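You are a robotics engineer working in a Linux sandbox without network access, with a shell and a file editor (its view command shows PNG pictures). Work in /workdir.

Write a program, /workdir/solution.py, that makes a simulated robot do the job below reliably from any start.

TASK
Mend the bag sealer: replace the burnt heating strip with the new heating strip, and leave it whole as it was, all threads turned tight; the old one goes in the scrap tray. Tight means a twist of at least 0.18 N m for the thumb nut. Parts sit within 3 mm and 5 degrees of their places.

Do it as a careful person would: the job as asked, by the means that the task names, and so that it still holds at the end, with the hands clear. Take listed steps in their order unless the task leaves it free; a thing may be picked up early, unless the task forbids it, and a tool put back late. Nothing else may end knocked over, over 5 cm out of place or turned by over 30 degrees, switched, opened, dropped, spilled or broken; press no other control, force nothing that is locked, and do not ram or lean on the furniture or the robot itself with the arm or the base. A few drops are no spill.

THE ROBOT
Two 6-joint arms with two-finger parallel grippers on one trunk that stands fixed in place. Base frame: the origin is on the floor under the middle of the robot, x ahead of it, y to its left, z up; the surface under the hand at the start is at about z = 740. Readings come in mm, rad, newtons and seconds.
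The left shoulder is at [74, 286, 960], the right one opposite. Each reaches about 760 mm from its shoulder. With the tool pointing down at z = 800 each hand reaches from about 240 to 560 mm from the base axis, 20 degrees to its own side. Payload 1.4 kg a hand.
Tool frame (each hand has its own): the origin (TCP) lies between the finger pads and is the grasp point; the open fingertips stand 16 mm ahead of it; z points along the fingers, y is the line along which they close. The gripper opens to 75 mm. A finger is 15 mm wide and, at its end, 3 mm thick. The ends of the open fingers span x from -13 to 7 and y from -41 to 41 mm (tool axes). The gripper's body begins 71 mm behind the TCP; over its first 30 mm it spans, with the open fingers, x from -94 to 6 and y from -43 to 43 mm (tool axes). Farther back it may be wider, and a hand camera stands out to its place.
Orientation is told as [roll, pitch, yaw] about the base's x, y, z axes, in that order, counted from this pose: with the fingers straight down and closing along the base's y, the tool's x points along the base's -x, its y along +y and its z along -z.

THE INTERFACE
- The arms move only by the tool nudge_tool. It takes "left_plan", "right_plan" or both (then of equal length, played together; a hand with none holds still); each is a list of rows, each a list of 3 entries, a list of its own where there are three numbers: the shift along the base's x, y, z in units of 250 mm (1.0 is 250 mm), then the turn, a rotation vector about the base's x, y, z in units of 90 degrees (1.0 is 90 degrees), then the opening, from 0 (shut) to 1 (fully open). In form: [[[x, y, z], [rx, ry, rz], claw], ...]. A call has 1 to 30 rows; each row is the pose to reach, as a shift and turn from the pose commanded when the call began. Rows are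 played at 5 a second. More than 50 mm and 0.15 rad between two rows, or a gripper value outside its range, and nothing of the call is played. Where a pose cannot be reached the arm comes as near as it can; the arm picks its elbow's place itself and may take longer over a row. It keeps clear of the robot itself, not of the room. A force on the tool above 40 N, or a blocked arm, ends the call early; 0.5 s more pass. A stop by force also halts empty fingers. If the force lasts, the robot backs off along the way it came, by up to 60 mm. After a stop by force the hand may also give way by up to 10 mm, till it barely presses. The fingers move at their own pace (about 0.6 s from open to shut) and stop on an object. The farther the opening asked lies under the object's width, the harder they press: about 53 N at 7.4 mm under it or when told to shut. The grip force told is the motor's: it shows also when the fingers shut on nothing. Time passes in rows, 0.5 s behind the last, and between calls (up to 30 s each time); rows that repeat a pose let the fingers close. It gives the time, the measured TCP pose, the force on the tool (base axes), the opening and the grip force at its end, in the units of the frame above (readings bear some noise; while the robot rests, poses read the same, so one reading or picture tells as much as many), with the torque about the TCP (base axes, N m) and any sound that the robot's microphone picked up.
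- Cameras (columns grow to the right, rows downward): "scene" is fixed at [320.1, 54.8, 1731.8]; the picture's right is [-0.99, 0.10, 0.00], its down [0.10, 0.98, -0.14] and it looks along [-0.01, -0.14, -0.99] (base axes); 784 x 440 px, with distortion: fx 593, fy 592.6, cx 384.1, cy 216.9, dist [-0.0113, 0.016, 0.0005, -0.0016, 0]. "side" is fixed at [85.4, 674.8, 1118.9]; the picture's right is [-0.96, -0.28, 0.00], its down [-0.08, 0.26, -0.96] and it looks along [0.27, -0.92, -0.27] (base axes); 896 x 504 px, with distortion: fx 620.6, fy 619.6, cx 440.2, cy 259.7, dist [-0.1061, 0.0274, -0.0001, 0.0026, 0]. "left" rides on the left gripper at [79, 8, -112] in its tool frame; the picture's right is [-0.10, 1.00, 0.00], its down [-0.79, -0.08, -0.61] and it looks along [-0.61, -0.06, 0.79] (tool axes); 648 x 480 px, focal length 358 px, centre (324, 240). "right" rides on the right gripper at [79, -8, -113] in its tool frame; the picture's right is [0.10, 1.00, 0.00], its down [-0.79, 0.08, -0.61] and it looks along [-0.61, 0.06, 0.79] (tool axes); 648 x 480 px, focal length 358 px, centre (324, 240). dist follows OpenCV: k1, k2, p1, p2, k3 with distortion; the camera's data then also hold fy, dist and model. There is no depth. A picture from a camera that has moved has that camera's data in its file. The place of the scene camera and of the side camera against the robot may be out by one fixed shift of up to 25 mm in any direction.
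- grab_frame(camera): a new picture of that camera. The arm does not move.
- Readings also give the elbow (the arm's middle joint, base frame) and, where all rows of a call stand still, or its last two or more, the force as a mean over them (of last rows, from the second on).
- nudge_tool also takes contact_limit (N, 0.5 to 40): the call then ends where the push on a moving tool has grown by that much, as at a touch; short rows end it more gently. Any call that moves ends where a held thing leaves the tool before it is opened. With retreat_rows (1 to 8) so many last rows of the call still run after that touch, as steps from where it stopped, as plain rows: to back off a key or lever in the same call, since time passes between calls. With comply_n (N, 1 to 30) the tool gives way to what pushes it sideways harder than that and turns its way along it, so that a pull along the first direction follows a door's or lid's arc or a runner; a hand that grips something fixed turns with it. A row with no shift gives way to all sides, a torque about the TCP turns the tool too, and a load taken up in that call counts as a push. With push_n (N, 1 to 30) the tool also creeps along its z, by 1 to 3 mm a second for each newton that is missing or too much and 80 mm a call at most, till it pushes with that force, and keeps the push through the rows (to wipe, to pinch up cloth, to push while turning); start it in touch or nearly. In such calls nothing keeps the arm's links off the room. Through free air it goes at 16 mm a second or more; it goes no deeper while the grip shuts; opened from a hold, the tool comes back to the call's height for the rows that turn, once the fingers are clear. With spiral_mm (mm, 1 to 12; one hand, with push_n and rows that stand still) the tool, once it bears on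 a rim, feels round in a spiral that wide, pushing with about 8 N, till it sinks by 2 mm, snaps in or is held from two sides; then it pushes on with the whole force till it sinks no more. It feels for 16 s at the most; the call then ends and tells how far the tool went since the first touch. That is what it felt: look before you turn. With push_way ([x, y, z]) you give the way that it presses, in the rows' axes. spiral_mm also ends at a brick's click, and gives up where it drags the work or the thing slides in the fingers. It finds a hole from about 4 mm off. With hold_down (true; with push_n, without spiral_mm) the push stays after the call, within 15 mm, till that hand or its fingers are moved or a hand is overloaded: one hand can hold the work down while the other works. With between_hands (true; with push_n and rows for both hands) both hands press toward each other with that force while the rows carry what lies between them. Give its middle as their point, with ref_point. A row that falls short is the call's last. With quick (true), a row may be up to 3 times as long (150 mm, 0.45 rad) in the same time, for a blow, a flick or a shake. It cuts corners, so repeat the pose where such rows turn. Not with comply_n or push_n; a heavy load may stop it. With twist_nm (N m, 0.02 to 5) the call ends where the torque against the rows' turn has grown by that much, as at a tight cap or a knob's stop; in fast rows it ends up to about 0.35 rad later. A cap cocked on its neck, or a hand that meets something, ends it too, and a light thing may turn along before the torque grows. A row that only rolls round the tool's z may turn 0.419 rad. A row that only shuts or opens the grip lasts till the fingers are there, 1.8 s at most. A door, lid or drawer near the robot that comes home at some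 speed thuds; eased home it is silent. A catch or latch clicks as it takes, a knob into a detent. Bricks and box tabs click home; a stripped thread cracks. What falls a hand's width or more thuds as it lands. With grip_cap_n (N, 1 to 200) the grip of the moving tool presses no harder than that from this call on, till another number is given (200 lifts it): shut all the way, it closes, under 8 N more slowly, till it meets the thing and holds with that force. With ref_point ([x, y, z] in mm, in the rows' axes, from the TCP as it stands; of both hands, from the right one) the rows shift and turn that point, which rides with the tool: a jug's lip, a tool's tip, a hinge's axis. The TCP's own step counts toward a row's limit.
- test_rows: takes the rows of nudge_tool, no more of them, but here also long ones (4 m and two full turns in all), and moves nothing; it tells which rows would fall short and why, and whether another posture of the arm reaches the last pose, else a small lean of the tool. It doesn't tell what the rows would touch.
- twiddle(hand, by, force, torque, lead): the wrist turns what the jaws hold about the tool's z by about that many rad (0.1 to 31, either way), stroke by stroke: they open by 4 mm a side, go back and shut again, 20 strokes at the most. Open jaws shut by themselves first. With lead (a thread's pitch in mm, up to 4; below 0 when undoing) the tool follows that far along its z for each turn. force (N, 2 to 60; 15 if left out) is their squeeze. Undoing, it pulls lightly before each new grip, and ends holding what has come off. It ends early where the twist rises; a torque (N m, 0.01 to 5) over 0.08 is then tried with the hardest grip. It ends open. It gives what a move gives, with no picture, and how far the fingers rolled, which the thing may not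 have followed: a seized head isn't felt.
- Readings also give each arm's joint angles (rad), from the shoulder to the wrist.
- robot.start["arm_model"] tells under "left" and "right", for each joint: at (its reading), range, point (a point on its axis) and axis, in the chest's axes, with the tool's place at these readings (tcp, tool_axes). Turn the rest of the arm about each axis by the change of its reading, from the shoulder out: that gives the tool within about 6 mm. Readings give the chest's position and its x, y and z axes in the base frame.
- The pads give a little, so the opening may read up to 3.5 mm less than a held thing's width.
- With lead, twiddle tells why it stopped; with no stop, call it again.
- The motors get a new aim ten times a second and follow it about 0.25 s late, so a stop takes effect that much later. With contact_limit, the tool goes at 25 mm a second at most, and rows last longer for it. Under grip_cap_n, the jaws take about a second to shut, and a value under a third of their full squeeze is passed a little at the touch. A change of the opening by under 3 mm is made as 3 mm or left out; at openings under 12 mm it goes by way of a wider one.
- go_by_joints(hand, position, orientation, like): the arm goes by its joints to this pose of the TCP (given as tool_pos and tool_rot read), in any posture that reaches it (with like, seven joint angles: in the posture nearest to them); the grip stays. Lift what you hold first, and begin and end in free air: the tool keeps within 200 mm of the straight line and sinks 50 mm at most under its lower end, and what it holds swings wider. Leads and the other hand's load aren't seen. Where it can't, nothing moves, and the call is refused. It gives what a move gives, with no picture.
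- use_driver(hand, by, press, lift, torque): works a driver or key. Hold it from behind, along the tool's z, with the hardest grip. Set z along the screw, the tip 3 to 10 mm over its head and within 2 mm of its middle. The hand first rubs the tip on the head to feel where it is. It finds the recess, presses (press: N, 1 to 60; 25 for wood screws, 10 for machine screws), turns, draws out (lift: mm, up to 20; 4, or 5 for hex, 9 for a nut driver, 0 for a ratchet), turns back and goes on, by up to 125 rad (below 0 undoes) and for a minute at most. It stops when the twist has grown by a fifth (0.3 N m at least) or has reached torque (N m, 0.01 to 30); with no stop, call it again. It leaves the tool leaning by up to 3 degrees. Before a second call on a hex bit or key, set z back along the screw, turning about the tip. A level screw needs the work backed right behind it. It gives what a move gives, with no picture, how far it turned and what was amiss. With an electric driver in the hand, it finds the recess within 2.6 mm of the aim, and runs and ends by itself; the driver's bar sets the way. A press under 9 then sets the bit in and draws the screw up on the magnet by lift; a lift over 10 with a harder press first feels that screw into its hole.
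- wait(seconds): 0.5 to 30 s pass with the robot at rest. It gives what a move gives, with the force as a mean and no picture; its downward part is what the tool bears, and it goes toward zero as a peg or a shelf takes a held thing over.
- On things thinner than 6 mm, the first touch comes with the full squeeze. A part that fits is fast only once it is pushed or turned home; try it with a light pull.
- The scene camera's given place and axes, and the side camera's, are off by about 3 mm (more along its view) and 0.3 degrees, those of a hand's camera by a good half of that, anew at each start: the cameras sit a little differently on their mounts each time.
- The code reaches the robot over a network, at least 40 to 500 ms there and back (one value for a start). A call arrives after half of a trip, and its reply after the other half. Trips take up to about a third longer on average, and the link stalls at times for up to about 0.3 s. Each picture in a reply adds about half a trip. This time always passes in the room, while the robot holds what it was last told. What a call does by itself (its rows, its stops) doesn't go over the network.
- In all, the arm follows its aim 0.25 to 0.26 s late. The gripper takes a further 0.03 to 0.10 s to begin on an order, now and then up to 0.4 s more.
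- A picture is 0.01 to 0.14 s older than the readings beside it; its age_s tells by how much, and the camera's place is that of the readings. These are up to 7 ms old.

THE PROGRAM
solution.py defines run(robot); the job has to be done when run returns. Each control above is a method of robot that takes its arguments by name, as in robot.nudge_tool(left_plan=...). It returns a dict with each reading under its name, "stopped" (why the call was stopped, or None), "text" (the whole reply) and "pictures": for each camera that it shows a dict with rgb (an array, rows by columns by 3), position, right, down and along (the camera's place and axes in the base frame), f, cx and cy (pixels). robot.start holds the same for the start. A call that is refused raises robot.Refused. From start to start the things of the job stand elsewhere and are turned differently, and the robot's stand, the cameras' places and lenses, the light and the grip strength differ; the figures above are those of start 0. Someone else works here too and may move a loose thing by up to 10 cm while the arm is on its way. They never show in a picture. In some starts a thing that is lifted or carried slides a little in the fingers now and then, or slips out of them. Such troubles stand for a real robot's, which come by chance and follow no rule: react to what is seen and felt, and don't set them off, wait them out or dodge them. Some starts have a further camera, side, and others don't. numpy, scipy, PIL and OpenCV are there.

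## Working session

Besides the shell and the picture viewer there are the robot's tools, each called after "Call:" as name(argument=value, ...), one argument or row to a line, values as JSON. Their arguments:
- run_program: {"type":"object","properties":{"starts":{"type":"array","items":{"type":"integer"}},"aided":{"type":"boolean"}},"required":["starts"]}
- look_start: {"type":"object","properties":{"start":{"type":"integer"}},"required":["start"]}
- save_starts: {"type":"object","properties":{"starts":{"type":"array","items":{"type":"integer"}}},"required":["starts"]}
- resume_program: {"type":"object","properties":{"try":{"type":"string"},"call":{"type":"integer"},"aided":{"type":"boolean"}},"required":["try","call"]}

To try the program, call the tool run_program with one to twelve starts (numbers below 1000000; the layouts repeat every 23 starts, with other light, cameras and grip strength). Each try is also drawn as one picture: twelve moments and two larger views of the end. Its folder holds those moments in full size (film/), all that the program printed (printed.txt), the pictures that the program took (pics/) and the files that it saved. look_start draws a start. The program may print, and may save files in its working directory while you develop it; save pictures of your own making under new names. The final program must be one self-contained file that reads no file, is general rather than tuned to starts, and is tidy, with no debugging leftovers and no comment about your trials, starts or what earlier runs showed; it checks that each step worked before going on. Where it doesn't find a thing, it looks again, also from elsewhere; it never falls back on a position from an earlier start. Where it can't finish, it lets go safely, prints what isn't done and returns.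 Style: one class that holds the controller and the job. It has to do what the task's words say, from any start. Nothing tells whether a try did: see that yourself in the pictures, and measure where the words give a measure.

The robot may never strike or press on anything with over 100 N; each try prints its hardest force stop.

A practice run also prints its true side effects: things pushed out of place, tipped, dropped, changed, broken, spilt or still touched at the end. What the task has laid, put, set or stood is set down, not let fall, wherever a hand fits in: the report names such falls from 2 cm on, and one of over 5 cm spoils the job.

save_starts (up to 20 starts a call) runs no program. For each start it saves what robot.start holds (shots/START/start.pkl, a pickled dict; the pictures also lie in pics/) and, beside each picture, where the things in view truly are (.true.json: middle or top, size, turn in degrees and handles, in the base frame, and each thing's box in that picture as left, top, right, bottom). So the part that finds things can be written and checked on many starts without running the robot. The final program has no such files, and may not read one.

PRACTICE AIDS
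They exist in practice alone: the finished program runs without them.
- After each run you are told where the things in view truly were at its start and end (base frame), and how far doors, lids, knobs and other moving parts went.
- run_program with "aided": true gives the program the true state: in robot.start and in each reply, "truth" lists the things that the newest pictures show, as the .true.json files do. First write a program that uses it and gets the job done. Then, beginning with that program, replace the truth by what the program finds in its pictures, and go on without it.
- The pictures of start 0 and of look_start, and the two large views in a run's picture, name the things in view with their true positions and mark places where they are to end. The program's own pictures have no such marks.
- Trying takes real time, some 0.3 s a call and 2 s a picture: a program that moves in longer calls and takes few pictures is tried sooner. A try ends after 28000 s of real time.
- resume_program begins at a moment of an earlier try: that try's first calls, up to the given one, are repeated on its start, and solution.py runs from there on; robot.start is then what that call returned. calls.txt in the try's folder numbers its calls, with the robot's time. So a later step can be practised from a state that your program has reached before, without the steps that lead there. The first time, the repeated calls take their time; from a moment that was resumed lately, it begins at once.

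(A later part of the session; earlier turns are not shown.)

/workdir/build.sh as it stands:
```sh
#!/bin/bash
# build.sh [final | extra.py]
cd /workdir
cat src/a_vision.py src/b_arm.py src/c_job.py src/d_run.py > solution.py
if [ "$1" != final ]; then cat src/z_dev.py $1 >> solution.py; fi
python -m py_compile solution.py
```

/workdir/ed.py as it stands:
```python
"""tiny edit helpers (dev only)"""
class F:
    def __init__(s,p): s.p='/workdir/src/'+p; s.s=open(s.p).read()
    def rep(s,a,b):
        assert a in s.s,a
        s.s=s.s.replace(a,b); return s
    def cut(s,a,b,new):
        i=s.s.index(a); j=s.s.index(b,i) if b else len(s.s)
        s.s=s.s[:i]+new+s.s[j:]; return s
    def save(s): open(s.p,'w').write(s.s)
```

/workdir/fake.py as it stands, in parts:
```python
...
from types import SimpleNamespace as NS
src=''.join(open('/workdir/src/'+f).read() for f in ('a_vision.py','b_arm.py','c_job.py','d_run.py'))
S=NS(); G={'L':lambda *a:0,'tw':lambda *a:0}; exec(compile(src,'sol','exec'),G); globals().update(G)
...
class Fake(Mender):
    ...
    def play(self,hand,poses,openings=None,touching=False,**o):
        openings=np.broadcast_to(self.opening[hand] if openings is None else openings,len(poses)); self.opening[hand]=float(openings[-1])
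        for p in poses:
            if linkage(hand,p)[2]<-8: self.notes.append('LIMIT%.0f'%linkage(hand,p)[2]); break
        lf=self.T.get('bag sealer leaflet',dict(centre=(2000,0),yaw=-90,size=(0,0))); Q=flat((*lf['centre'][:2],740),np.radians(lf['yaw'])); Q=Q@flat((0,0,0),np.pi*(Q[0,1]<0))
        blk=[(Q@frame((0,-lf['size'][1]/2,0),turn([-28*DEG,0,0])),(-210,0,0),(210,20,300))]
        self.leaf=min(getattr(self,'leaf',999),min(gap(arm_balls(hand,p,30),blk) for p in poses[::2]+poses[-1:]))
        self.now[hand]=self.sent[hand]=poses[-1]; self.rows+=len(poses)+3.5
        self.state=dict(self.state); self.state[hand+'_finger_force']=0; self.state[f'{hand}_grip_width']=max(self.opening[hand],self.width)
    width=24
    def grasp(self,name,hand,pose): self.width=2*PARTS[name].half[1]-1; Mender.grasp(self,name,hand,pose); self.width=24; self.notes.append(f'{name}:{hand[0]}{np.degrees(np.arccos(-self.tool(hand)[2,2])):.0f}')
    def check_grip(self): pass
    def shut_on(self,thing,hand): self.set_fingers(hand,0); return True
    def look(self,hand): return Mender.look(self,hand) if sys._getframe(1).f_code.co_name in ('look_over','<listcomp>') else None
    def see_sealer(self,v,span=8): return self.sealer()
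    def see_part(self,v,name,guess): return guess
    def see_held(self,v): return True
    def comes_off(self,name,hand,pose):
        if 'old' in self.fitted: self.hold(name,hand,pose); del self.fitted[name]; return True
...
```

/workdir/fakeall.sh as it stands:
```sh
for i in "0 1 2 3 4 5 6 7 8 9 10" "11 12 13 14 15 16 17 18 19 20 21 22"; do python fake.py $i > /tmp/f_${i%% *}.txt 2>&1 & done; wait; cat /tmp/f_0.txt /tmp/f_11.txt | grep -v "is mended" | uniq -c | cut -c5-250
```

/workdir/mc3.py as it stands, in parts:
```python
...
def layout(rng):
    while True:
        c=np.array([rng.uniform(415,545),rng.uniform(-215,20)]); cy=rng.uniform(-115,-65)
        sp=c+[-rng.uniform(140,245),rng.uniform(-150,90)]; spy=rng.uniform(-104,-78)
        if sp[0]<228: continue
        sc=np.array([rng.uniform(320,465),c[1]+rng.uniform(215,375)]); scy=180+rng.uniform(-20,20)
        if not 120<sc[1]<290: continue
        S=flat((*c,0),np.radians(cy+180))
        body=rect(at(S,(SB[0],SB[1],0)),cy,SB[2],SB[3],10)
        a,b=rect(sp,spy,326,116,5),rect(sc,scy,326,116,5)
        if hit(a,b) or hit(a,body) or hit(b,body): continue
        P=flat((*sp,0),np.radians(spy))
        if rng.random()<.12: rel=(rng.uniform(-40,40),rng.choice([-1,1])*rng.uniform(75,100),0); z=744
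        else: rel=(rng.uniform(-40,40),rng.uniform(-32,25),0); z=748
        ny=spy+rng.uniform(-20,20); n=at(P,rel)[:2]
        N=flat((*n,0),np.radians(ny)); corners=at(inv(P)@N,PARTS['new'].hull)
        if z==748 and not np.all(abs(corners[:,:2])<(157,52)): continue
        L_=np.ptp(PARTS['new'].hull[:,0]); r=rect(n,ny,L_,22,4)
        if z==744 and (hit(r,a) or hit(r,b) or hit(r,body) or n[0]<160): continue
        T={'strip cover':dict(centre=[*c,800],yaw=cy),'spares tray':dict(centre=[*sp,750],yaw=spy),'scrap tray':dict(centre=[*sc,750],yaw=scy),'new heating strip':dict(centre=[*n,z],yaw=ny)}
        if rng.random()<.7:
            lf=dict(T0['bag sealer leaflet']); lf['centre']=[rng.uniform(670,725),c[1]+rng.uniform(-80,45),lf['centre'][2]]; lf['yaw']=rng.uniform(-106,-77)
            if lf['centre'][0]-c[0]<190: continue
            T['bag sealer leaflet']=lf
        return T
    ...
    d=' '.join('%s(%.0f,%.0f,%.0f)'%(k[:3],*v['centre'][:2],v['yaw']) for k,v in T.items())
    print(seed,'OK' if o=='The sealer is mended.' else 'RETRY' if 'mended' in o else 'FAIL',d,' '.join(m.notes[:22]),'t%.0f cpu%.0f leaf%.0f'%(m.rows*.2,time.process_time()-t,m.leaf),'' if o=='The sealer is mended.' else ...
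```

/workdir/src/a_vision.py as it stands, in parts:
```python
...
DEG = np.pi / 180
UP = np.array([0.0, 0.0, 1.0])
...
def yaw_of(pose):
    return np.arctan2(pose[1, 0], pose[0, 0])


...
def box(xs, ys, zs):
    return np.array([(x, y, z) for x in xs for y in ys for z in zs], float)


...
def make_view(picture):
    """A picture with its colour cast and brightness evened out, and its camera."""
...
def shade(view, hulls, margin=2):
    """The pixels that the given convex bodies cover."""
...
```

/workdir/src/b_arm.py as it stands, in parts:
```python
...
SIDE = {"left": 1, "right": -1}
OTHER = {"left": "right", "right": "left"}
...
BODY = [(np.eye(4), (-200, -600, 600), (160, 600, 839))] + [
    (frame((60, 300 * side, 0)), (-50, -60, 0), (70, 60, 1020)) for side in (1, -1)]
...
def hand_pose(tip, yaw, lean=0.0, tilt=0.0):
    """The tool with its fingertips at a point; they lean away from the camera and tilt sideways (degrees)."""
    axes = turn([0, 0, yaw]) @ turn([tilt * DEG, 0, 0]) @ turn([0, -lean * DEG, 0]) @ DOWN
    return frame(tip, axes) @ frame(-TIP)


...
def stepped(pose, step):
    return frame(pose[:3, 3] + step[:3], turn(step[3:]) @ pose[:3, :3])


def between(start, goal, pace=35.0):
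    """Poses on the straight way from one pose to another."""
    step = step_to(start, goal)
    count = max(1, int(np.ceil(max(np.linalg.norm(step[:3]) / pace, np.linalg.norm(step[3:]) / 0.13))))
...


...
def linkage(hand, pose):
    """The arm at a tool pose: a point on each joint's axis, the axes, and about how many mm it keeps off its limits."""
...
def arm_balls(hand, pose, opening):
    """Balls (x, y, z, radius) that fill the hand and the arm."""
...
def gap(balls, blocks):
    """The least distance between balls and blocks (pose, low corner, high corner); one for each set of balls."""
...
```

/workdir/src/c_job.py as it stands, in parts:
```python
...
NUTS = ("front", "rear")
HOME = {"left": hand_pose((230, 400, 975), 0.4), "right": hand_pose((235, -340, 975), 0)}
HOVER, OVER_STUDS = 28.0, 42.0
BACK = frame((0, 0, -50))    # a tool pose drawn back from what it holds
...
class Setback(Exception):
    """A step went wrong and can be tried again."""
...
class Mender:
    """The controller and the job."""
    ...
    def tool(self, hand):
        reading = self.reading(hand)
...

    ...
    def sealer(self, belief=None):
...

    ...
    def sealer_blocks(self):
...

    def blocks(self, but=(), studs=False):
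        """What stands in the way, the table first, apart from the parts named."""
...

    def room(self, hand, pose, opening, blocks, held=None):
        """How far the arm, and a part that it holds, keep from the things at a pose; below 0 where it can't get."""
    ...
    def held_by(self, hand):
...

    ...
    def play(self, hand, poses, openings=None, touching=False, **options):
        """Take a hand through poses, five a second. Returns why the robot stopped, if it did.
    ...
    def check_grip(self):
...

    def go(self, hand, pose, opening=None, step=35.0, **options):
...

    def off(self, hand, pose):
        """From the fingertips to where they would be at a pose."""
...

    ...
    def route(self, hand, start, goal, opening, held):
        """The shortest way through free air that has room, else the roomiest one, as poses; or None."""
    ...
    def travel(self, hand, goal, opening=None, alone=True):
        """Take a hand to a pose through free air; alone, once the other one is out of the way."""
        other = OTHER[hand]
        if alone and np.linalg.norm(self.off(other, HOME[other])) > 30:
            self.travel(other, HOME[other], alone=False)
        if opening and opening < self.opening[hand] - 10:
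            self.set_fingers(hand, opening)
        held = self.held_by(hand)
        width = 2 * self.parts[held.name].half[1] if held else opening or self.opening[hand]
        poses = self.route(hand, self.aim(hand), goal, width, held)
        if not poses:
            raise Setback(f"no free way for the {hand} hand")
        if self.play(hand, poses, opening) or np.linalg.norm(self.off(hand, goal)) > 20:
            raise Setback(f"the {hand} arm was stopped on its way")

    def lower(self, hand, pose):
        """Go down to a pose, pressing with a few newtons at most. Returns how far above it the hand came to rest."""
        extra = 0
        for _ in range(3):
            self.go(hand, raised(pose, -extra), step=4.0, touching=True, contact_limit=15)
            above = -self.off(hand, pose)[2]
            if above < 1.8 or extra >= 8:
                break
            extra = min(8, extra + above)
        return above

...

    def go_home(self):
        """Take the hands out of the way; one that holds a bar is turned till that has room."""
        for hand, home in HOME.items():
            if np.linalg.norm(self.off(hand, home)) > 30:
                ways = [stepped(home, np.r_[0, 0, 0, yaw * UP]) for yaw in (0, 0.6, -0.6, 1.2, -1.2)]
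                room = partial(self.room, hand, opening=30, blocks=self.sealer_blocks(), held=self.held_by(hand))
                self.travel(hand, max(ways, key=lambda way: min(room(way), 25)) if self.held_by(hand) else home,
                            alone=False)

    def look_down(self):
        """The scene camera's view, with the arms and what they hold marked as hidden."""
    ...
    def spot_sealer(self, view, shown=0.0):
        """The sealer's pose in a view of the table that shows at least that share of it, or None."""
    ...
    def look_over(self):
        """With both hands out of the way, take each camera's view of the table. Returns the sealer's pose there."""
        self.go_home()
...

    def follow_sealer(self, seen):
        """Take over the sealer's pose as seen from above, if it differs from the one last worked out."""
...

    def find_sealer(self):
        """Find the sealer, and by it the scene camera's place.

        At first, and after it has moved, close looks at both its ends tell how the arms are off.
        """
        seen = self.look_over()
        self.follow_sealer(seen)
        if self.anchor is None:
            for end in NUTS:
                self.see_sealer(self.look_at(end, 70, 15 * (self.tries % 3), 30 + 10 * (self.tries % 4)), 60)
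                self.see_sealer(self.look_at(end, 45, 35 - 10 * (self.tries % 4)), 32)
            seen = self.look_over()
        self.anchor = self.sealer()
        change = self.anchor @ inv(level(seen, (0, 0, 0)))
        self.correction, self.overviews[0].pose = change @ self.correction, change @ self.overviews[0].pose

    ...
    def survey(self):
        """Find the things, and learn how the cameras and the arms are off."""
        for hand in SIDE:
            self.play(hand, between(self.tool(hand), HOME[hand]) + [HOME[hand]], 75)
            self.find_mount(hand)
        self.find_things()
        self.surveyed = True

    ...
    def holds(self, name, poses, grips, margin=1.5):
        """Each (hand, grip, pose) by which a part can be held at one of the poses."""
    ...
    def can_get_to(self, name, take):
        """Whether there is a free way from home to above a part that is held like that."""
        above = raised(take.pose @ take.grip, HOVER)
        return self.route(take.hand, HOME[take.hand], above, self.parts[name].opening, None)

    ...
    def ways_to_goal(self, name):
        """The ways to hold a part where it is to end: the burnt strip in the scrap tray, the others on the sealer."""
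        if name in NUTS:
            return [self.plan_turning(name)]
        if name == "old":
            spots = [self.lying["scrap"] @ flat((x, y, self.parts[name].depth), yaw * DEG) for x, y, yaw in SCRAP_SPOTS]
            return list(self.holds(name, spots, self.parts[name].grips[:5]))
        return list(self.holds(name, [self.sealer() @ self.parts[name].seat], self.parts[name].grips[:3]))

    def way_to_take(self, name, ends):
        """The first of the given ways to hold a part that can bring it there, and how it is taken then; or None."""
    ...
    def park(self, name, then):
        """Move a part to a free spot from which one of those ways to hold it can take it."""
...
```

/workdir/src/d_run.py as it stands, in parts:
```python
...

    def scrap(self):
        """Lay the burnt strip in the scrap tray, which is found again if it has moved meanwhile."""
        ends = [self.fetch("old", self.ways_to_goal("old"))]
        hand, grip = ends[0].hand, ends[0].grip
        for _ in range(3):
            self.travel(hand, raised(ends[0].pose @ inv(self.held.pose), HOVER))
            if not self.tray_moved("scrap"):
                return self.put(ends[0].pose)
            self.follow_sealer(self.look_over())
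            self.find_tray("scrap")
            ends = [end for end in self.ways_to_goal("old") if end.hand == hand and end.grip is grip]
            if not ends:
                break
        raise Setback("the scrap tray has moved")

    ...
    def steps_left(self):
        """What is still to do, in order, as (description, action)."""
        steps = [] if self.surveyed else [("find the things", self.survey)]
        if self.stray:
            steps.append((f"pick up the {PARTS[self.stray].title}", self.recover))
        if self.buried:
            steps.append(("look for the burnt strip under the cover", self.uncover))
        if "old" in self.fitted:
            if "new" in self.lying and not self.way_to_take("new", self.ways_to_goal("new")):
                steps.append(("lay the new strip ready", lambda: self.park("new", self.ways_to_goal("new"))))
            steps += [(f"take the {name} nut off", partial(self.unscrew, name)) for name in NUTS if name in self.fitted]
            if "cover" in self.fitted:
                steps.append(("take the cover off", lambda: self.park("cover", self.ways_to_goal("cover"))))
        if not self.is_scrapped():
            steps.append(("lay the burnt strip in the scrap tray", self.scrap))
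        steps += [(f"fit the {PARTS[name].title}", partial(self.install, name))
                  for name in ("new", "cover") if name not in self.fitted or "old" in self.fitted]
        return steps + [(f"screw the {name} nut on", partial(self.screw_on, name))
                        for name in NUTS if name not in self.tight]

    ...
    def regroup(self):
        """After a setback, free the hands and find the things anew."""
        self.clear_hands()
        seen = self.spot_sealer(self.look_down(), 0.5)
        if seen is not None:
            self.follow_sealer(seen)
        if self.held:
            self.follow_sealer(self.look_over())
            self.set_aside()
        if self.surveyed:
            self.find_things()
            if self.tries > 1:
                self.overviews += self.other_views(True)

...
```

View /workdir/shots/12/pics/000_side.png

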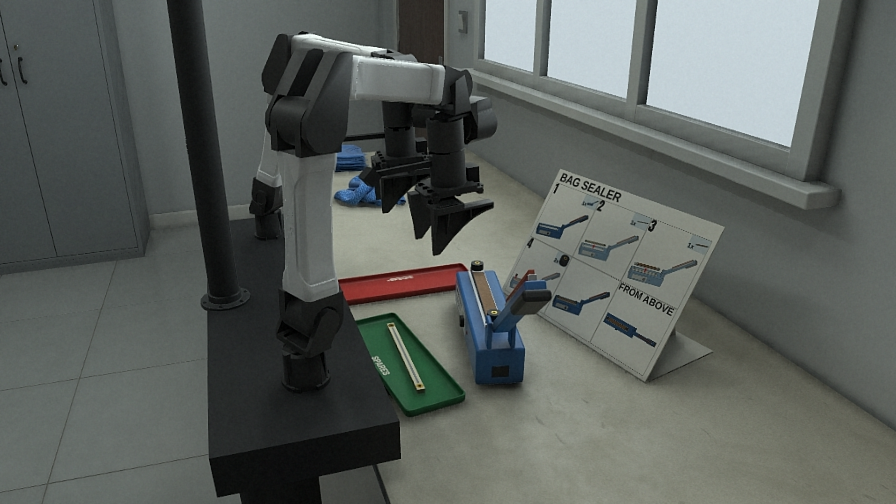

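View /workdir/shots/12/pics/000_scene.png

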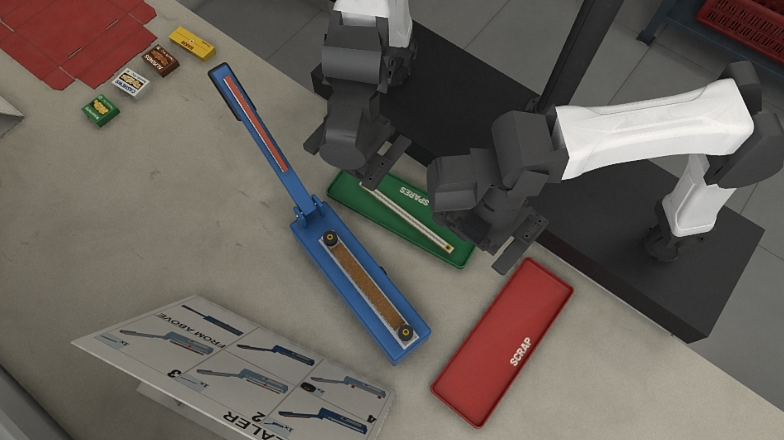

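```bash
cd /workdir && cat > t44.py <<'EOF'
from fake import *
m=Fake(0); rng=np.random.default_rng(0)
C={}
for x in (235,215,200,185):
  for y in (-340,-300,-260,-220,-400):
    for z in (975,1010):
      for yaw in (0,.6,-.6,1.2,-1.2,1.6):
        p=hand_pose((x,y,z),yaw); r=m.room('right',p,75,[(np.eye(4),(0,-900,0),(1000,900,700))])
        if r>0: C[(x,y,z,yaw)]=p
print(len(C))
S=[]
while len(S)<300:
    c=np.array([rng.uniform(410,550),rng.uniform(-220,30)]); yaw=rng.uniform(62,118)
    if np.hypot(*(c-(60,-300)))<512: S.append((*c,yaw*DEG))
B={k:arm_balls('right',p,75) for k,p in C.items()}
R=np.zeros((len(S),len(C)))
balls=np.array(list(B.values()))
for i,s in enumerate(S):
    m.belief[12:]=s; R[i]=gap(balls,m.sealer_blocks())
K=list(C)
i0=K.index((235,-340,975,0)); print('default',(R[:,i0]<40).mean(),(R[:,i0]<0).mean(),(R[:,i0]<-15).mean())
for j in np.argsort((R<40).mean(0))[:25]: print(K[j],(R[:,j]<40).mean().round(3),R[:,j].min().round(), 'ease',round(linkage('right',C[K[j]])[2]), 'body',round(gap(B[K[j]][:-5],BODY)))
EOF
python3 t44.py
```

```text
102
default 0.18333333333333332 0.09333333333333334 0.06
(185, -220, 975, 1.2) 0.003 39.0 ease 9 body 30
(185, -220, 975, 1.6) 0.003 37.0 ease 6 body 10
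(185, -220, 975, 0.6) 0.003 35.0 ease 11 body 49
(200, -220, 975, 1.2) 0.003 30.0 ease 12 body 36
(200, -220, 975, 0.6) 0.01 26.0 ease 14 body 49
(200, -220, 975, 1.6) 0.01 26.0 ease 9 body 18
(215, -220, 975, 1.2) 0.017 22.0 ease 14 body 45
(215, -220, 975, 1.6) 0.02 17.0 ease 12 body 28
(215, -220, 975, 0.6) 0.027 15.0 ease 16 body 52
(235, -220, 975, 1.6) 0.037 9.0 ease 15 body 43
(185, -260, 975, 0.6) 0.04 8.0 ease 6 body 25
(185, -220, 975, 0) 0.04 10.0 ease 9 body 46
(200, -260, 975, 1.6) 0.04 5.0 ease 2 body 10
(185, -220, 975, -0.6) 0.04 9.0 ease 5 body 18
(215, -260, 975, 1.6) 0.043 -8.0 ease 6 body 22
(235, -220, 975, 0.6) 0.043 5.0 ease 18 body 59
(200, -260, 975, 0.6) 0.043 1.0 ease 10 body 38
(200, -260, 975, 1.2) 0.043 3.0 ease 6 body 14
(235, -220, 975, 1.2) 0.043 11.0 ease 17 body 58
(200, -220, 975, -0.6) 0.043 -0.0 ease 9 body 32
(200, -220, 975, 0) 0.047 13.0 ease 13 body 51
(215, -260, 975, 1.2) 0.047 -4.0 ease 10 body 26
(215, -220, 975, 0) 0.05 5.0 ease 15 body 52
(200, -220, 975, -1.2) 0.05 -3.0 ease 1 body 14
(185, -260, 975, -0.6) 0.053 -12.0 ease 2 body 18
```

```bash
cd /workdir && cp -r src src_bak12 && cat > /tmp/e1.py <<'EOF'
import sys; sys.path.insert(0,'/workdir')
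from ed import F
f=F('c_job.py')
f.rep('''HOME = {"left": hand_pose((230, 400, 975), 0.4), "right": hand_pose((235, -340, 975), 0)}
''','''HOMES = {hand: [hand_pose((x, y, 975), ahead + yaw) for x, y in places for yaw in (0, 0.6, -0.6, 1.2, -1.2)]
         for hand, ahead, places in (("left", 0.4, [(230, 400)]), ("right", 0, [(235, -340), (215, -280), (195, -220)]))}
''')
f.rep('''        other = OTHER[hand]
        if alone and np.linalg.norm(self.off(other, HOME[other])) > 30:
            self.travel(other, HOME[other], alone=False)
''','''        if alone:
            self.go_home([OTHER[hand]])
''')
f.rep('''    def go_home(self):
        """Take the hands out of the way; one that holds a bar is turned till that has room."""
        for hand, home in HOME.items():
            if np.linalg.norm(self.off(hand, home)) > 30:
                ways = [stepped(home, np.r_[0, 0, 0, yaw * UP]) for yaw in (0, 0.6, -0.6, 1.2, -1.2)]
                room = partial(self.room, hand, opening=30, blocks=self.sealer_blocks(), held=self.held_by(hand))
                self.travel(hand, max(ways, key=lambda way: min(room(way), 25)) if self.held_by(hand) else home,
                            alone=False)

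''','')
f.rep('''    def lower(self, hand, pose):
''','''    def home(self, hand):
        """The first of a hand's waiting places that has room, for it and what it holds, beside the sealer's lever."""
        room = partial(self.room, hand, opening=75, blocks=self.sealer_blocks(), held=self.held_by(hand))
        return HOMES[hand][0] if room(HOMES[hand][0]) > 30 else max(HOMES[hand], key=lambda way: min(room(way), 30))

    def go_home(self, hands=SIDE):
        for hand in hands:
            home = self.home(hand)
            if np.linalg.norm(self.off(hand, home)) > 30:
                self.travel(hand, home, alone=False)

    def lower(self, hand, pose):
''')
f.rep('''    def find_sealer(self):
''','''    def glance(self):
        """Take over the sealer's pose from the scene camera, if the arms don't hide it."""
        seen = self.spot_sealer(self.look_down(), 0.5)
        if seen is not None:
            self.follow_sealer(seen)

    def find_sealer(self):
''')
f.rep('''            self.play(hand, between(self.tool(hand), HOME[hand]) + [HOME[hand]], 75)
''','''            self.glance()
            self.travel(hand, self.home(hand), 75, alone=False)
''')
f.rep('self.route(take.hand, HOME[take.hand], above','self.route(take.hand, self.home(take.hand), above')
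f.rep('''        return list(self.holds(name, [self.sealer() @ self.parts[name].seat], self.parts[name].grips[:3]))
''','''        seats, grips = [self.sealer() @ self.parts[name].seat], self.parts[name].grips
        return list(self.holds(name, seats, grips[:3])) or list(self.holds(name, seats, grips[:5], -1))
''')
f.save()
f=F('d_run.py')
f.rep('''        seen = self.spot_sealer(self.look_down(), 0.5)
        if seen is not None:
            self.follow_sealer(seen)
''','''        self.glance()
''')
f.rep('''lambda: self.park("new", self.ways_to_goal("new"))))
''','''self.lay_ready))
''')
f.rep('''    def scrap(self):
''','''    def is_ready(self):
        """Whether a hand that can fit the new strip can take it where it lies."""
        return self.way_to_take("new", self.ways_to_goal("new")) is not None

    def lay_ready(self):
        self.park("new", self.ways_to_goal("new"))
        if not self.is_ready():
            raise Setback("no hand can bring the new strip to its place")

    def scrap(self):
''')
f.rep('''not self.way_to_take("new", self.ways_to_goal("new")):
                steps''','''not self.is_ready():
                steps''')
f.save()
EOF
python3 /tmp/e1.py && grep -n "HOME" src/*.py *.py | grep -v "^solution\|^t[0-9]" ; awk 'length>120' src/[a-d]*.py
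```

```text
src/c_job.py:84:HOMES = {hand: [hand_pose((x, y, 975), ahead + yaw) for x, y in places for yaw in (0, 0.6, -0.6, 1.2, -1.2)]
src/c_job.py:304:        return HOMES[hand][0] if room(HOMES[hand][0]) > 30 else max(HOMES[hand], key=lambda way: min(room(way), 30))
e_1.py:19:f.cut('PARTS = dict(','HOME =','''PARTS = dict(
e_1.py:72:            if np.linalg.norm(self.off(hand, HOME[hand])) > 30:
e_1.py:73:                self.travel(hand, HOME[hand])
e_1.py:164:            self.play(hand, between(self.tool(hand), HOME[hand]) + [HOME[hand]], 75)
e_5.py:80:s=s.replace("NS(start=st)","NS(start=st,grab_frame=self.grab)").replace("self.surveyed=True; self.look_over(); T=self.T;","self.surveyed=True; T=self.T; [self.play(h,[HOME[h]]) for h in SIDE]; self.look_over();")
fake.py:53:        self.surveyed=True; T=self.T; [self.play(h,[HOME[h]]) for h in SIDE]; self.look_over(); c=T['strip cover']
fix3.py:11:        return self.route(take.hand, start, goal, 24, held) and self.route(take.hand, goal, HOME[take.hand], 37, None)
x1.py:3:        for h in SIDE: m.play(h, between(m.tool(h), HOME[h]) + [HOME[h]], 40)
         for hand, ahead, places in (("left", 0.4, [(230, 400)]), ("right", 0, [(235, -340), (215, -280), (195, -220)]))}
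```

```bash
cd /workdir && cat > /tmp/e2.py <<'EOF'
import sys; sys.path.insert(0,'/workdir')
from ed import F
f=F('c_job.py')
f.rep('''HOMES = {hand: [hand_pose((x, y, 975), ahead + yaw) for x, y in places for yaw in (0, 0.6, -0.6, 1.2, -1.2)]
         for hand, ahead, places in (("left", 0.4, [(230, 400)]), ("right", 0, [(235, -340), (215, -280), (195, -220)]))}
''','''HOME = {"left": hand_pose((230, 400, 975), 0.4), "right": hand_pose((235, -340, 975), 0)}
''')
f.rep('''        """The first of a hand's waiting places that has room, for it and what it holds, beside the sealer's lever."""
''','''        """Where a hand waits: turned and shifted as far as it, and what it holds, need to clear the sealer's lever."""
''')
f.rep('''        return HOMES[hand][0] if room(HOMES[hand][0]) > 30 else max(HOMES[hand], key=lambda way: min(room(way), 30))
''','''        ways = (stepped(HOME[hand], np.r_[-20 * k, 60 * k, 0, yaw * UP])
                for k in range(3) for yaw in (0, 0.6, -0.6, 1.2, -1.2))
        return HOME[hand] if room(HOME[hand]) > 30 else max(ways, key=lambda way: min(room(way), 30))
''')
f.save()
s=open('/workdir/fake.py').read()
s=s.replace("""[self.play(h,[HOME[h]]) for h in SIDE]; self.look_over(); c=T['strip cover']
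        self.belief[12:]=*c['centre'][:2],np.radians(c['yaw']+180)
""","""c=T['strip cover']
        self.belief[12:]=*c['centre'][:2],np.radians(c['yaw']+180)
        for h in SIDE:
            if self.room(h,self.now[h],75,self.blocks())<5: self.notes.append('START'); self.play(h,[self.home(h)])
            self.travel(h,self.home(h),75,alone=False)
        self.look_over()
""")
s=s.replace("""        self.now[hand]=self.sent[hand]=poses[-1];""","""        o=arm_balls(OTHER[hand],self.now[OTHER[hand]],75)
        for p in poses[::2]+poses[-1:] if self.surveyed and 'new' in self.lying|self.fitted else []:
            a=arm_balls(hand,p,40); self.apart=min(self.apart,(np.linalg.norm(a[:,None,:3]-o[None,:,:3],axis=2)-a[:,None,3]-o[None,:,3]).min())
        self.now[hand]=self.sent[hand]=poses[-1];""").replace("    width=24\n","    width=24; apart=999\n",1)
s=s.replace("""'t%.0f cpu%.0f leaf%.0f'%(m.rows*.2,time.process_time()-t,m.leaf)""","""'t%.0f cpu%.0f leaf%.0f apart%.0f'%(m.rows*.2,time.process_time()-t,m.leaf,m.apart)""")
s=s.replace("    def check_grip(self): pass\n","    def check_grip(self): pass\n    def glance(self): pass\n")
open('/workdir/fake.py','w').write(s)
s=open('/workdir/mc3.py').read()
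s=s.replace("        if sp[0]<228: continue\n","        if sp[0]<228 or np.hypot(*(c-(60,-300)))>512: continue\n")
s=s.replace("""'t%.0f cpu%.0f leaf%.0f'%(m.rows*.2,time.process_time()-t,m.leaf)""","""'t%.0f cpu%.0f leaf%.0f apart%.0f home(%.0f,%.0f)'%(m.rows*.2,time.process_time()-t,m.leaf,m.apart,m.home('right')[1,3],yaw_of(m.home('right'))/DEG%360-180)""")
open('/workdir/mc3.py','w').write(s)
EOF
python3 /tmp/e2.py; awk 'length>120' src/[a-d]*.py; bash fakeall.sh 2>&1 | cut -c1-220
```

```text
  1 0 ok START ->(315,10) ->(300,-50) cover:r0 ->(375,-95) old:r0 ->(326,146) new:r0 cover:r0 front:l25 rear:r10 t719 cpu9 leaf100 apart130
  1 1 ok ->(330,145) ->(300,-290) cover:r0 ->(390,85) old:l20 ->(383,282) new:r0 cover:r0 front:l15 rear:r0 t709 cpu9 leaf102 apart242
  1 2 ok ->(420,145) ->(300,-290) cover:r0 ->(345,-50) old:l10 ->(366,228) new:r0 cover:r0 front:l15 rear:r10 t712 cpu9 leaf103 apart242
  1 3 ok ->(360,100) ->(285,-260) cover:r0 ->(300,-410) old:r0 ->(375,-80) old:l0 ->(377,194) new:r0 cover:r0 front:l20 rear:r10 t750 cpu11 leaf102 apart174
  1 4 ok START ->(300,160) ->(300,-260) cover:r0 ->(345,-20) old:l0 ->(344,268) new:r0 cover:r0 front:l15 rear:r0 t706 cpu9 leaf999 apart263
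  1 5 ok ->(300,175) ->(300,-275) cover:r0 ->(345,-35) old:l0 ->(391,277) new:r0 cover:r0 front:l15 rear:r10 t712 cpu9 leaf97 apart261
  1 6 ok ->(375,40) ->(375,-50) cover:r0 ->(240,190) old:r0 ->(300,-125) old:l0 ->(438,143) new:r0 cover:r0 front:l25 rear:r0 t739 cpu12 leaf138 apart93
  1 7 ok START ->(345,25) ->(330,-50) cover:r0 ->(375,-95) old:r0 ->(364,136) new:r0 cover:r0 front:r15 rear:r0 t678 cpu8 leaf88 apart165
  1 8 ok ->(390,175) ->(330,-245) cover:r0 ->(405,-230) old:l10 ->(383,276) new:r0 cover:r0 front:l15 rear:r15 t713 cpu13 leaf999 apart256
  1 9 ok new:r24 ->(270,-155) ->(405,250) ->(255,-380) cover:r0 ->(375,55) old:r0 ->(326,144) new:r0 cover:r0 front:l15 rear:r10 t743 cpu11 leaf105 apart133
  1 10 ok START ->(315,-35) ->(300,-365) cover:r0 ->(405,55) old:r0 ->(390,-260) old:r30 ->(396,159) new:r0 cover:r0 front:r15 rear:r15 t714 cpu12 leaf999 apart93
  1 11 ok ->(300,85) ->(345,-320) cover:r0 ->(330,-125) old:l10 ->(361,200) new:r0 cover:r0 front:l15 rear:r15 t688 cpu10 leaf107 apart198
  1 12 ok ->(315,70) ->(330,-5) cover:r0 ->(525,-110) old:r0 ->(319,157) new:r0 cover:r0 front:l15 rear:r0 t687 cpu15 leaf46 apart119
  1 13 ok ->(300,85) ->(360,-290) cover:r0 ->(360,-95) old:l20 ->(385,193) new:r0 cover:r0 front:l15 rear:r15 t700 cpu9 leaf94 apart235
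  1 14 ok START ->(375,145) ->(315,-275) cover:r0 ->(225,-215) old:r0 ->(450,25) old:l0 ->(406,271) new:r0 cover:r0 front:l35 rear:r0 t758 cpu11 leaf999 apart153
  1 15 ok START ->(330,-5) ->(240,-380) cover:r0 ->(420,70) old:r0 ->(348,146) new:r0 cover:r0 front:r15 rear:r10 t709 cpu10 leaf134 apart150
  1 16 ok ->(345,250) ->(345,-335) cover:r0 ->(345,-140) old:r0 ->(338,145) new:r0 cover:r0 front:l15 rear:r15 t680 cpu9 leaf100 apart141
  1 17 ok START ->(420,370) ->(315,-200) cover:r0 ->(285,-290) old:l0 ->(461,255) new:r0 cover:r0 front:l15 rear:r10 t735 cpu15 leaf999 apart278
  1 18 ok START ->(375,40) ->(300,-350) cover:r0 ->(345,-185) old:r0 ->(336,150) new:r0 cover:r0 front:r15 rear:r15 t689 cpu9 leaf999 apart134
  1 19 ok START ->(345,10) ->(315,-380) cover:r0 ->(360,-200) old:r0 ->(361,126) new:r0 cover:r0 front:r15 rear:r10 t707 cpu8 leaf99 apart166
  1 20 ok ->(390,85) ->(300,-440) cover:r0 ->(240,-200) old:r0 ->(405,10) old:l0 ->(433,180) new:r0 cover:r0 front:r30 rear:r15 t736 cpu10 leaf999 apart213
  1 21 ok ->(420,250) ->(375,-275) cover:r0 ->(375,-80) old:r0 ->(347,146) new:r0 cover:r0 front:l15 rear:r10 t702 cpu8 leaf71 apart141
  1 22 ok START ->(315,85) ->(315,-380) cover:r0 ->(330,-200) old:r0 ->(390,85) old:l0 ->(338,276) new:r0 cover:r0 front:l15 rear:r10 t752 cpu11 leaf82 apart194
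```

```bash
cd /workdir && cat > t45.py <<'EOF'
from fake import *
import glob
for s in sorted(int(p.split('/')[1]) for p in glob.glob('shots/*/start.pkl'))[:46]:
    m=Fake(s); c=m.T['strip cover']; out=[]
    m.belief[12:]=*c['centre'][:2],np.radians(c['yaw']+180)
    for h in SIDE:
        b=m.blocks(); r=m.route(h,m.now[h],m.home(h),75,None)
        out.append('%s room%.0f ease%.0f gap%.0f | %s'%(h[0],m.room(h,m.now[h],75,b),linkage(h,m.now[h])[2],gap(arm_balls(h,m.now[h],75),b),r and 'n%d mingap%.0f minease%.0f'%(len(r),min(gap(arm_balls(h,p,75),b) for p in r),min(linkage(h,p)[2] for p in r))))
    seen=m.spot_sealer
    v=make_view(m.robot.start['pictures']['scene'])
    for hand in SIDE:
        balls=arm_balls(hand,m.tool(hand),75); v.blind|=shade(v,[ball[:3]+box(*[(-ball[3],ball[3])]*3) for ball in balls])
    t=time.process_time(); seen=Mender.spot_sealer(m,v,.5)
    print(s,*out,'seen',None if seen is None else ((seen[:2,3]-m.belief[12:14]).round(),round((yaw_of(seen)-m.belief[14])/DEG)),'%.1f'%(time.process_time()-t))
EOF
python3 t45.py
```

```text
0 l room-2 ease-2 gap232 | n12 mingap234 minease6 r room113 ease9 gap113 | n6 mingap87 minease14 seen (array([ 5., -7.]), 0) 0.4
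1 l room240 ease10 gap240 | n10 mingap238 minease13 r room135 ease8 gap135 | n8 mingap61 minease12 seen (array([ -5., -14.]), 0) 0.4
2 l room216 ease7 gap216 | n11 mingap215 minease11 r room148 ease8 gap148 | n8 mingap98 minease12 seen None 0.6
3 l room219 ease4 gap219 | n10 mingap231 minease10 r room103 ease11 gap103 | n6 mingap76 minease14 seen None 0.6
4 l room-8 ease-8 gap249 | n18 mingap158 minease-8 r room111 ease9 gap111 | n7 mingap40 minease13 seen None 0.6
5 l room200 ease11 gap200 | n9 mingap207 minease14 r room171 ease11 gap171 | n9 mingap93 minease13 seen None 0.6
6 l room245 ease9 gap245 | n10 mingap238 minease13 r room87 ease11 gap87 | n5 mingap45 minease15 seen None 0.7
7 l room-3 ease-3 gap244 | n12 mingap238 minease6 r room101 ease12 gap101 | n5 mingap57 minease15 seen None 0.4
8 l room207 ease12 gap207 | n10 mingap205 minease15 r room166 ease10 gap166 | n7 mingap160 minease13 seen (array([12.,  1.]), -1) 0.4
9 l room219 ease0 gap219 | n12 mingap221 minease8 r room144 ease12 gap144 | n6 mingap55 minease14 seen (array([-7.,  4.]), 0) 0.4
10 l room-0 ease-0 gap230 | n12 mingap237 minease7 r room159 ease12 gap159 | n5 mingap154 minease15 seen None 0.6
11 l room182 ease2 gap182 | n12 mingap184 minease9 r room139 ease12 gap139 | n5 mingap146 minease15 seen None 0.6
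12 l room220 ease4 gap220 | n11 mingap222 minease10 r room107 ease12 gap107 | n6 mingap31 minease14 seen None 0.6
13 l room218 ease2 gap218 | n12 mingap216 minease8 r room182 ease10 gap182 | n7 mingap163 minease13 seen None 0.6
14 l room-15 ease-15 gap274 | n18 mingap193 minease-15 r room96 ease9 gap96 | n6 mingap50 minease13 seen None 0.6
15 l room-10 ease-10 gap207 | n13 mingap211 minease1 r room110 ease12 gap110 | n6 mingap64 minease15 seen None 0.7
16 l room186 ease7 gap186 | n11 mingap194 minease12 r room146 ease12 gap146 | n5 mingap152 minease14 seen (array([ 1., -8.]), 0) 0.4
17 l room193 ease11 gap193 | n8 mingap199 minease14 r room-2 ease-2 gap90 | n5 mingap97 minease4 seen None 0.7
18 l room-4 ease-4 gap216 | n12 mingap229 minease5 r room171 ease13 gap171 | n3 mingap167 minease15 seen (array([-22.,  44.]), 0) 0.5
19 l room-5 ease-5 gap240 | n14 mingap238 minease2 r room155 ease13 gap155 | n5 mingap121 minease15 seen (array([ -4., -13.]), 0) 0.4
20 l room247 ease2 gap247 | n12 mingap238 minease9 r room177 ease13 gap177 | n5 mingap176 minease15 seen None 0.7
21 l room228 ease9 gap228 | n11 mingap230 minease13 r room179 ease13 gap179 | n7 mingap165 minease16 seen None 0.6
22 l room213 ease7 gap213 | n9 mingap220 minease12 r room-6 ease-6 gap99 | n16 mingap54 minease-6 seen None 0.7
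23000 l room237 ease5 gap237 | n11 mingap238 minease11 r room109 ease11 gap109 | n5 mingap86 minease15 seen None 0.5
23001 l room222 ease9 gap222 | n9 mingap230 minease13 r room137 ease8 gap137 | n8 mingap61 minease12 seen (array([-12.,   1.]), 0) 0.4
23002 l room218 ease9 gap218 | n11 mingap217 minease12 r room-15 ease-15 gap160 | n16 mingap87 minease-15 seen (array([-8., 10.]), 0) 0.4
23003 l room238 ease8 gap238 | n11 mingap238 minease12 r room151 ease13 gap151 | n7 mingap81 minease15 seen None 0.4
23004 l room227 ease10 gap227 | n10 mingap226 minease13 r room106 ease10 gap106 | n7 mingap41 minease14 seen (array([-7.,  8.]), -1) 0.4
23005 l room201 ease12 gap201 | n9 mingap208 minease14 r room124 ease9 gap124 | n7 mingap83 minease13 seen None 0.7
23006 l room243 ease8 gap243 | n11 mingap238 minease12 r room138 ease12 gap138 | n7 mingap45 minease15 seen None 0.5
23007 l room247 ease1 gap247 | n12 mingap238 minease7 r room73 ease12 gap73 | n4 mingap57 minease15 seen None 0.7
23008 l room177 ease9 gap177 | n10 mingap186 minease13 r room167 ease9 gap167 | n7 mingap159 minease13 seen None 0.7
23009 l room219 ease0 gap219 | n12 mingap222 minease7 r room87 ease12 gap87 | n5 mingap55 minease14 seen None 0.7
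23010 l room232 ease2 gap232 | n12 mingap238 minease9 r room158 ease12 gap158 | n5 mingap154 minease15 seen None 0.7
23011 l room186 ease7 gap186 | n11 mingap191 minease12 r room184 ease11 gap184 | n7 mingap173 minease14 seen None 0.7
23012 l room220 ease6 gap220 | n11 mingap222 minease11 r room107 ease11 gap107 | n6 mingap31 minease13 seen (array([1., 7.]), 0) 0.4
23013 l room218 ease2 gap218 | n12 mingap216 minease9 r room133 ease8 gap133 | n6 mingap132 minease13 seen None 0.5
23014 l room247 ease5 gap247 | n11 mingap238 minease10 r room146 ease11 gap146 | n7 mingap50 minease14 seen None 0.4
23015 l room-9 ease-9 gap207 | n13 mingap211 minease1 r room108 ease12 gap108 | n6 mingap64 minease15 seen None 0.6
23016 l room183 ease5 gap183 | n11 mingap189 minease11 r room143 ease9 gap143 | n6 mingap145 minease13 seen (array([-12., -11.]), 0) 0.4
23017 l room195 ease12 gap195 | n8 mingap201 minease14 r room124 ease5 gap124 | n8 mingap97 minease10 seen None 0.7
23018 l room-4 ease-4 gap216 | n12 mingap228 minease5 r room-12 ease-12 gap166 | n14 mingap127 minease-12 seen None 0.7
23019 l room-8 ease-8 gap238 | n13 mingap238 minease2 r room-10 ease-10 gap169 | n17 mingap121 minease-10 seen (array([11.,  2.]), 0) 0.4
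23020 l room247 ease6 gap247 | n11 mingap238 minease11 r room177 ease12 gap177 | n5 mingap175 minease15 seen None 0.7
23032 l room-0 ease-0 gap219 | n12 mingap221 minease7 r room-15 ease-15 gap168 | n16 mingap55 minease-15 seen (array([-10.,  -5.]), 0) 0.4
23055 l room-2 ease-2 gap218 | n12 mingap220 minease6 r room95 ease10 gap95 | n5 mingap55 minease14 seen (array([-10.,   6.]), 0) 0.4
```

```bash
cd /workdir && cat > /tmp/e3.py <<'EOF'
import sys; sys.path.insert(0,'/workdir')
from ed import F
f=F('c_job.py')
f.rep('''HOME = {"left": hand_pose((230, 400, 975), 0.4), "right": hand_pose((235, -340, 975), 0)}
''','''HOMES = dict(left=[hand_pose((230, 400, 975), 0.4)],    # the first hides least; the last is safest from the lever
             right=[hand_pose((x, y, 975), yaw) for x, y, yaw in ((235, -340, 0), (215, -280, 0.6), (195, -220, 0.6))])
''')
f.rep('''        ways = (stepped(HOME[hand], np.r_[-20 * k, 60 * k, 0, yaw * UP])
                for k in range(3) for yaw in (0, 0.6, -0.6, 1.2, -1.2))
        return HOME[hand] if room(HOME[hand]) > 30 else max(ways, key=lambda way: min(room(way), 30))
''','''        ways = [stepped(home, np.r_[0, 0, 0, yaw * UP]) for home in HOMES[hand] for yaw in (0, 0.6, -0.6, 1.2, -1.2)]
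        return ways[0] if room(ways[0]) > 30 else max(ways, key=lambda way: min(room(way), 30))
''')
f.rep('''            self.glance()
            self.travel(hand, self.home(hand), 75, alone=False)
''','''            self.go(hand, HOMES[hand][-1], 75)
        self.glance()
        self.go_home()
        for hand in SIDE:
''')
f.save()
s=open('/workdir/fake.py').read()
s=s.replace("""            if self.room(h,self.now[h],75,self.blocks())<5: self.notes.append('START'); self.play(h,[self.home(h)])
            self.travel(h,self.home(h),75,alone=False)
""","""            self.go(h,HOMES[h][-1],75)
""")
open('/workdir/fake.py','w').write(s)
EOF
python3 /tmp/e3.py; awk 'length>120' src/[a-d]*.py; grep -n "HOME\b" src/*.py; export OMP_NUM_THREADS=1 OPENBLAS_NUM_THREADS=1
timeout 560 python3 mc3.py 0 45 > /tmp/a3.txt 2>&1 & timeout 560 python3 mc3.py 1000 45 > /tmp/b3.txt 2>&1; wait; cat /tmp/a3.txt /tmp/b3.txt | awk '{print $2}' | sort | uniq -c; grep -hv " OK " /tmp/a3.txt /tmp/b3.txt | cut -c1-600; grep -h LIMIT /tmp/a3.txt /tmp/b3.txt | cut -c1-400 | head; cat /tmp/a3.txt /tmp/b3.txt | grep -o "leaf.*home([^)]*)" | sort -t't' -k2 -n | head -8;  cat /tmp/a3.txt /tmp/b3.txt | grep -o "home([^)]*)" | sort | uniq -c; cat /tmp/a3.txt /tmp/b3.txt | grep -o "leaf[-0-9]*" | cut -c5- | sort -n | head -5 | tr '\n' ' '
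```

```text
     90 OK
leaf107 apart19 home(-340,0)
leaf151 apart35 home(-340,0)
leaf112 apart37 home(-279,34)
leaf999 apart60 home(-340,0)
leaf128 apart68 home(-340,0)
leaf89 apart79 home(-340,0)
leaf999 apart87 home(-340,0)
leaf125 apart95 home(-279,34)
      2 home(-279,34)
     85 home(-340,0)
      3 home(-340,34)
47 50 61 62 69 
```

```bash
cd /workdir; grep -n "HOME\|go_home" src/z_dev.py; ./build.sh
```

```text
139:    PARTS[name] = orig; m.last[name] = m.lying[name]; m.go_home()
148:    m.last[name] = m.lying[name]; m.go_home()
```

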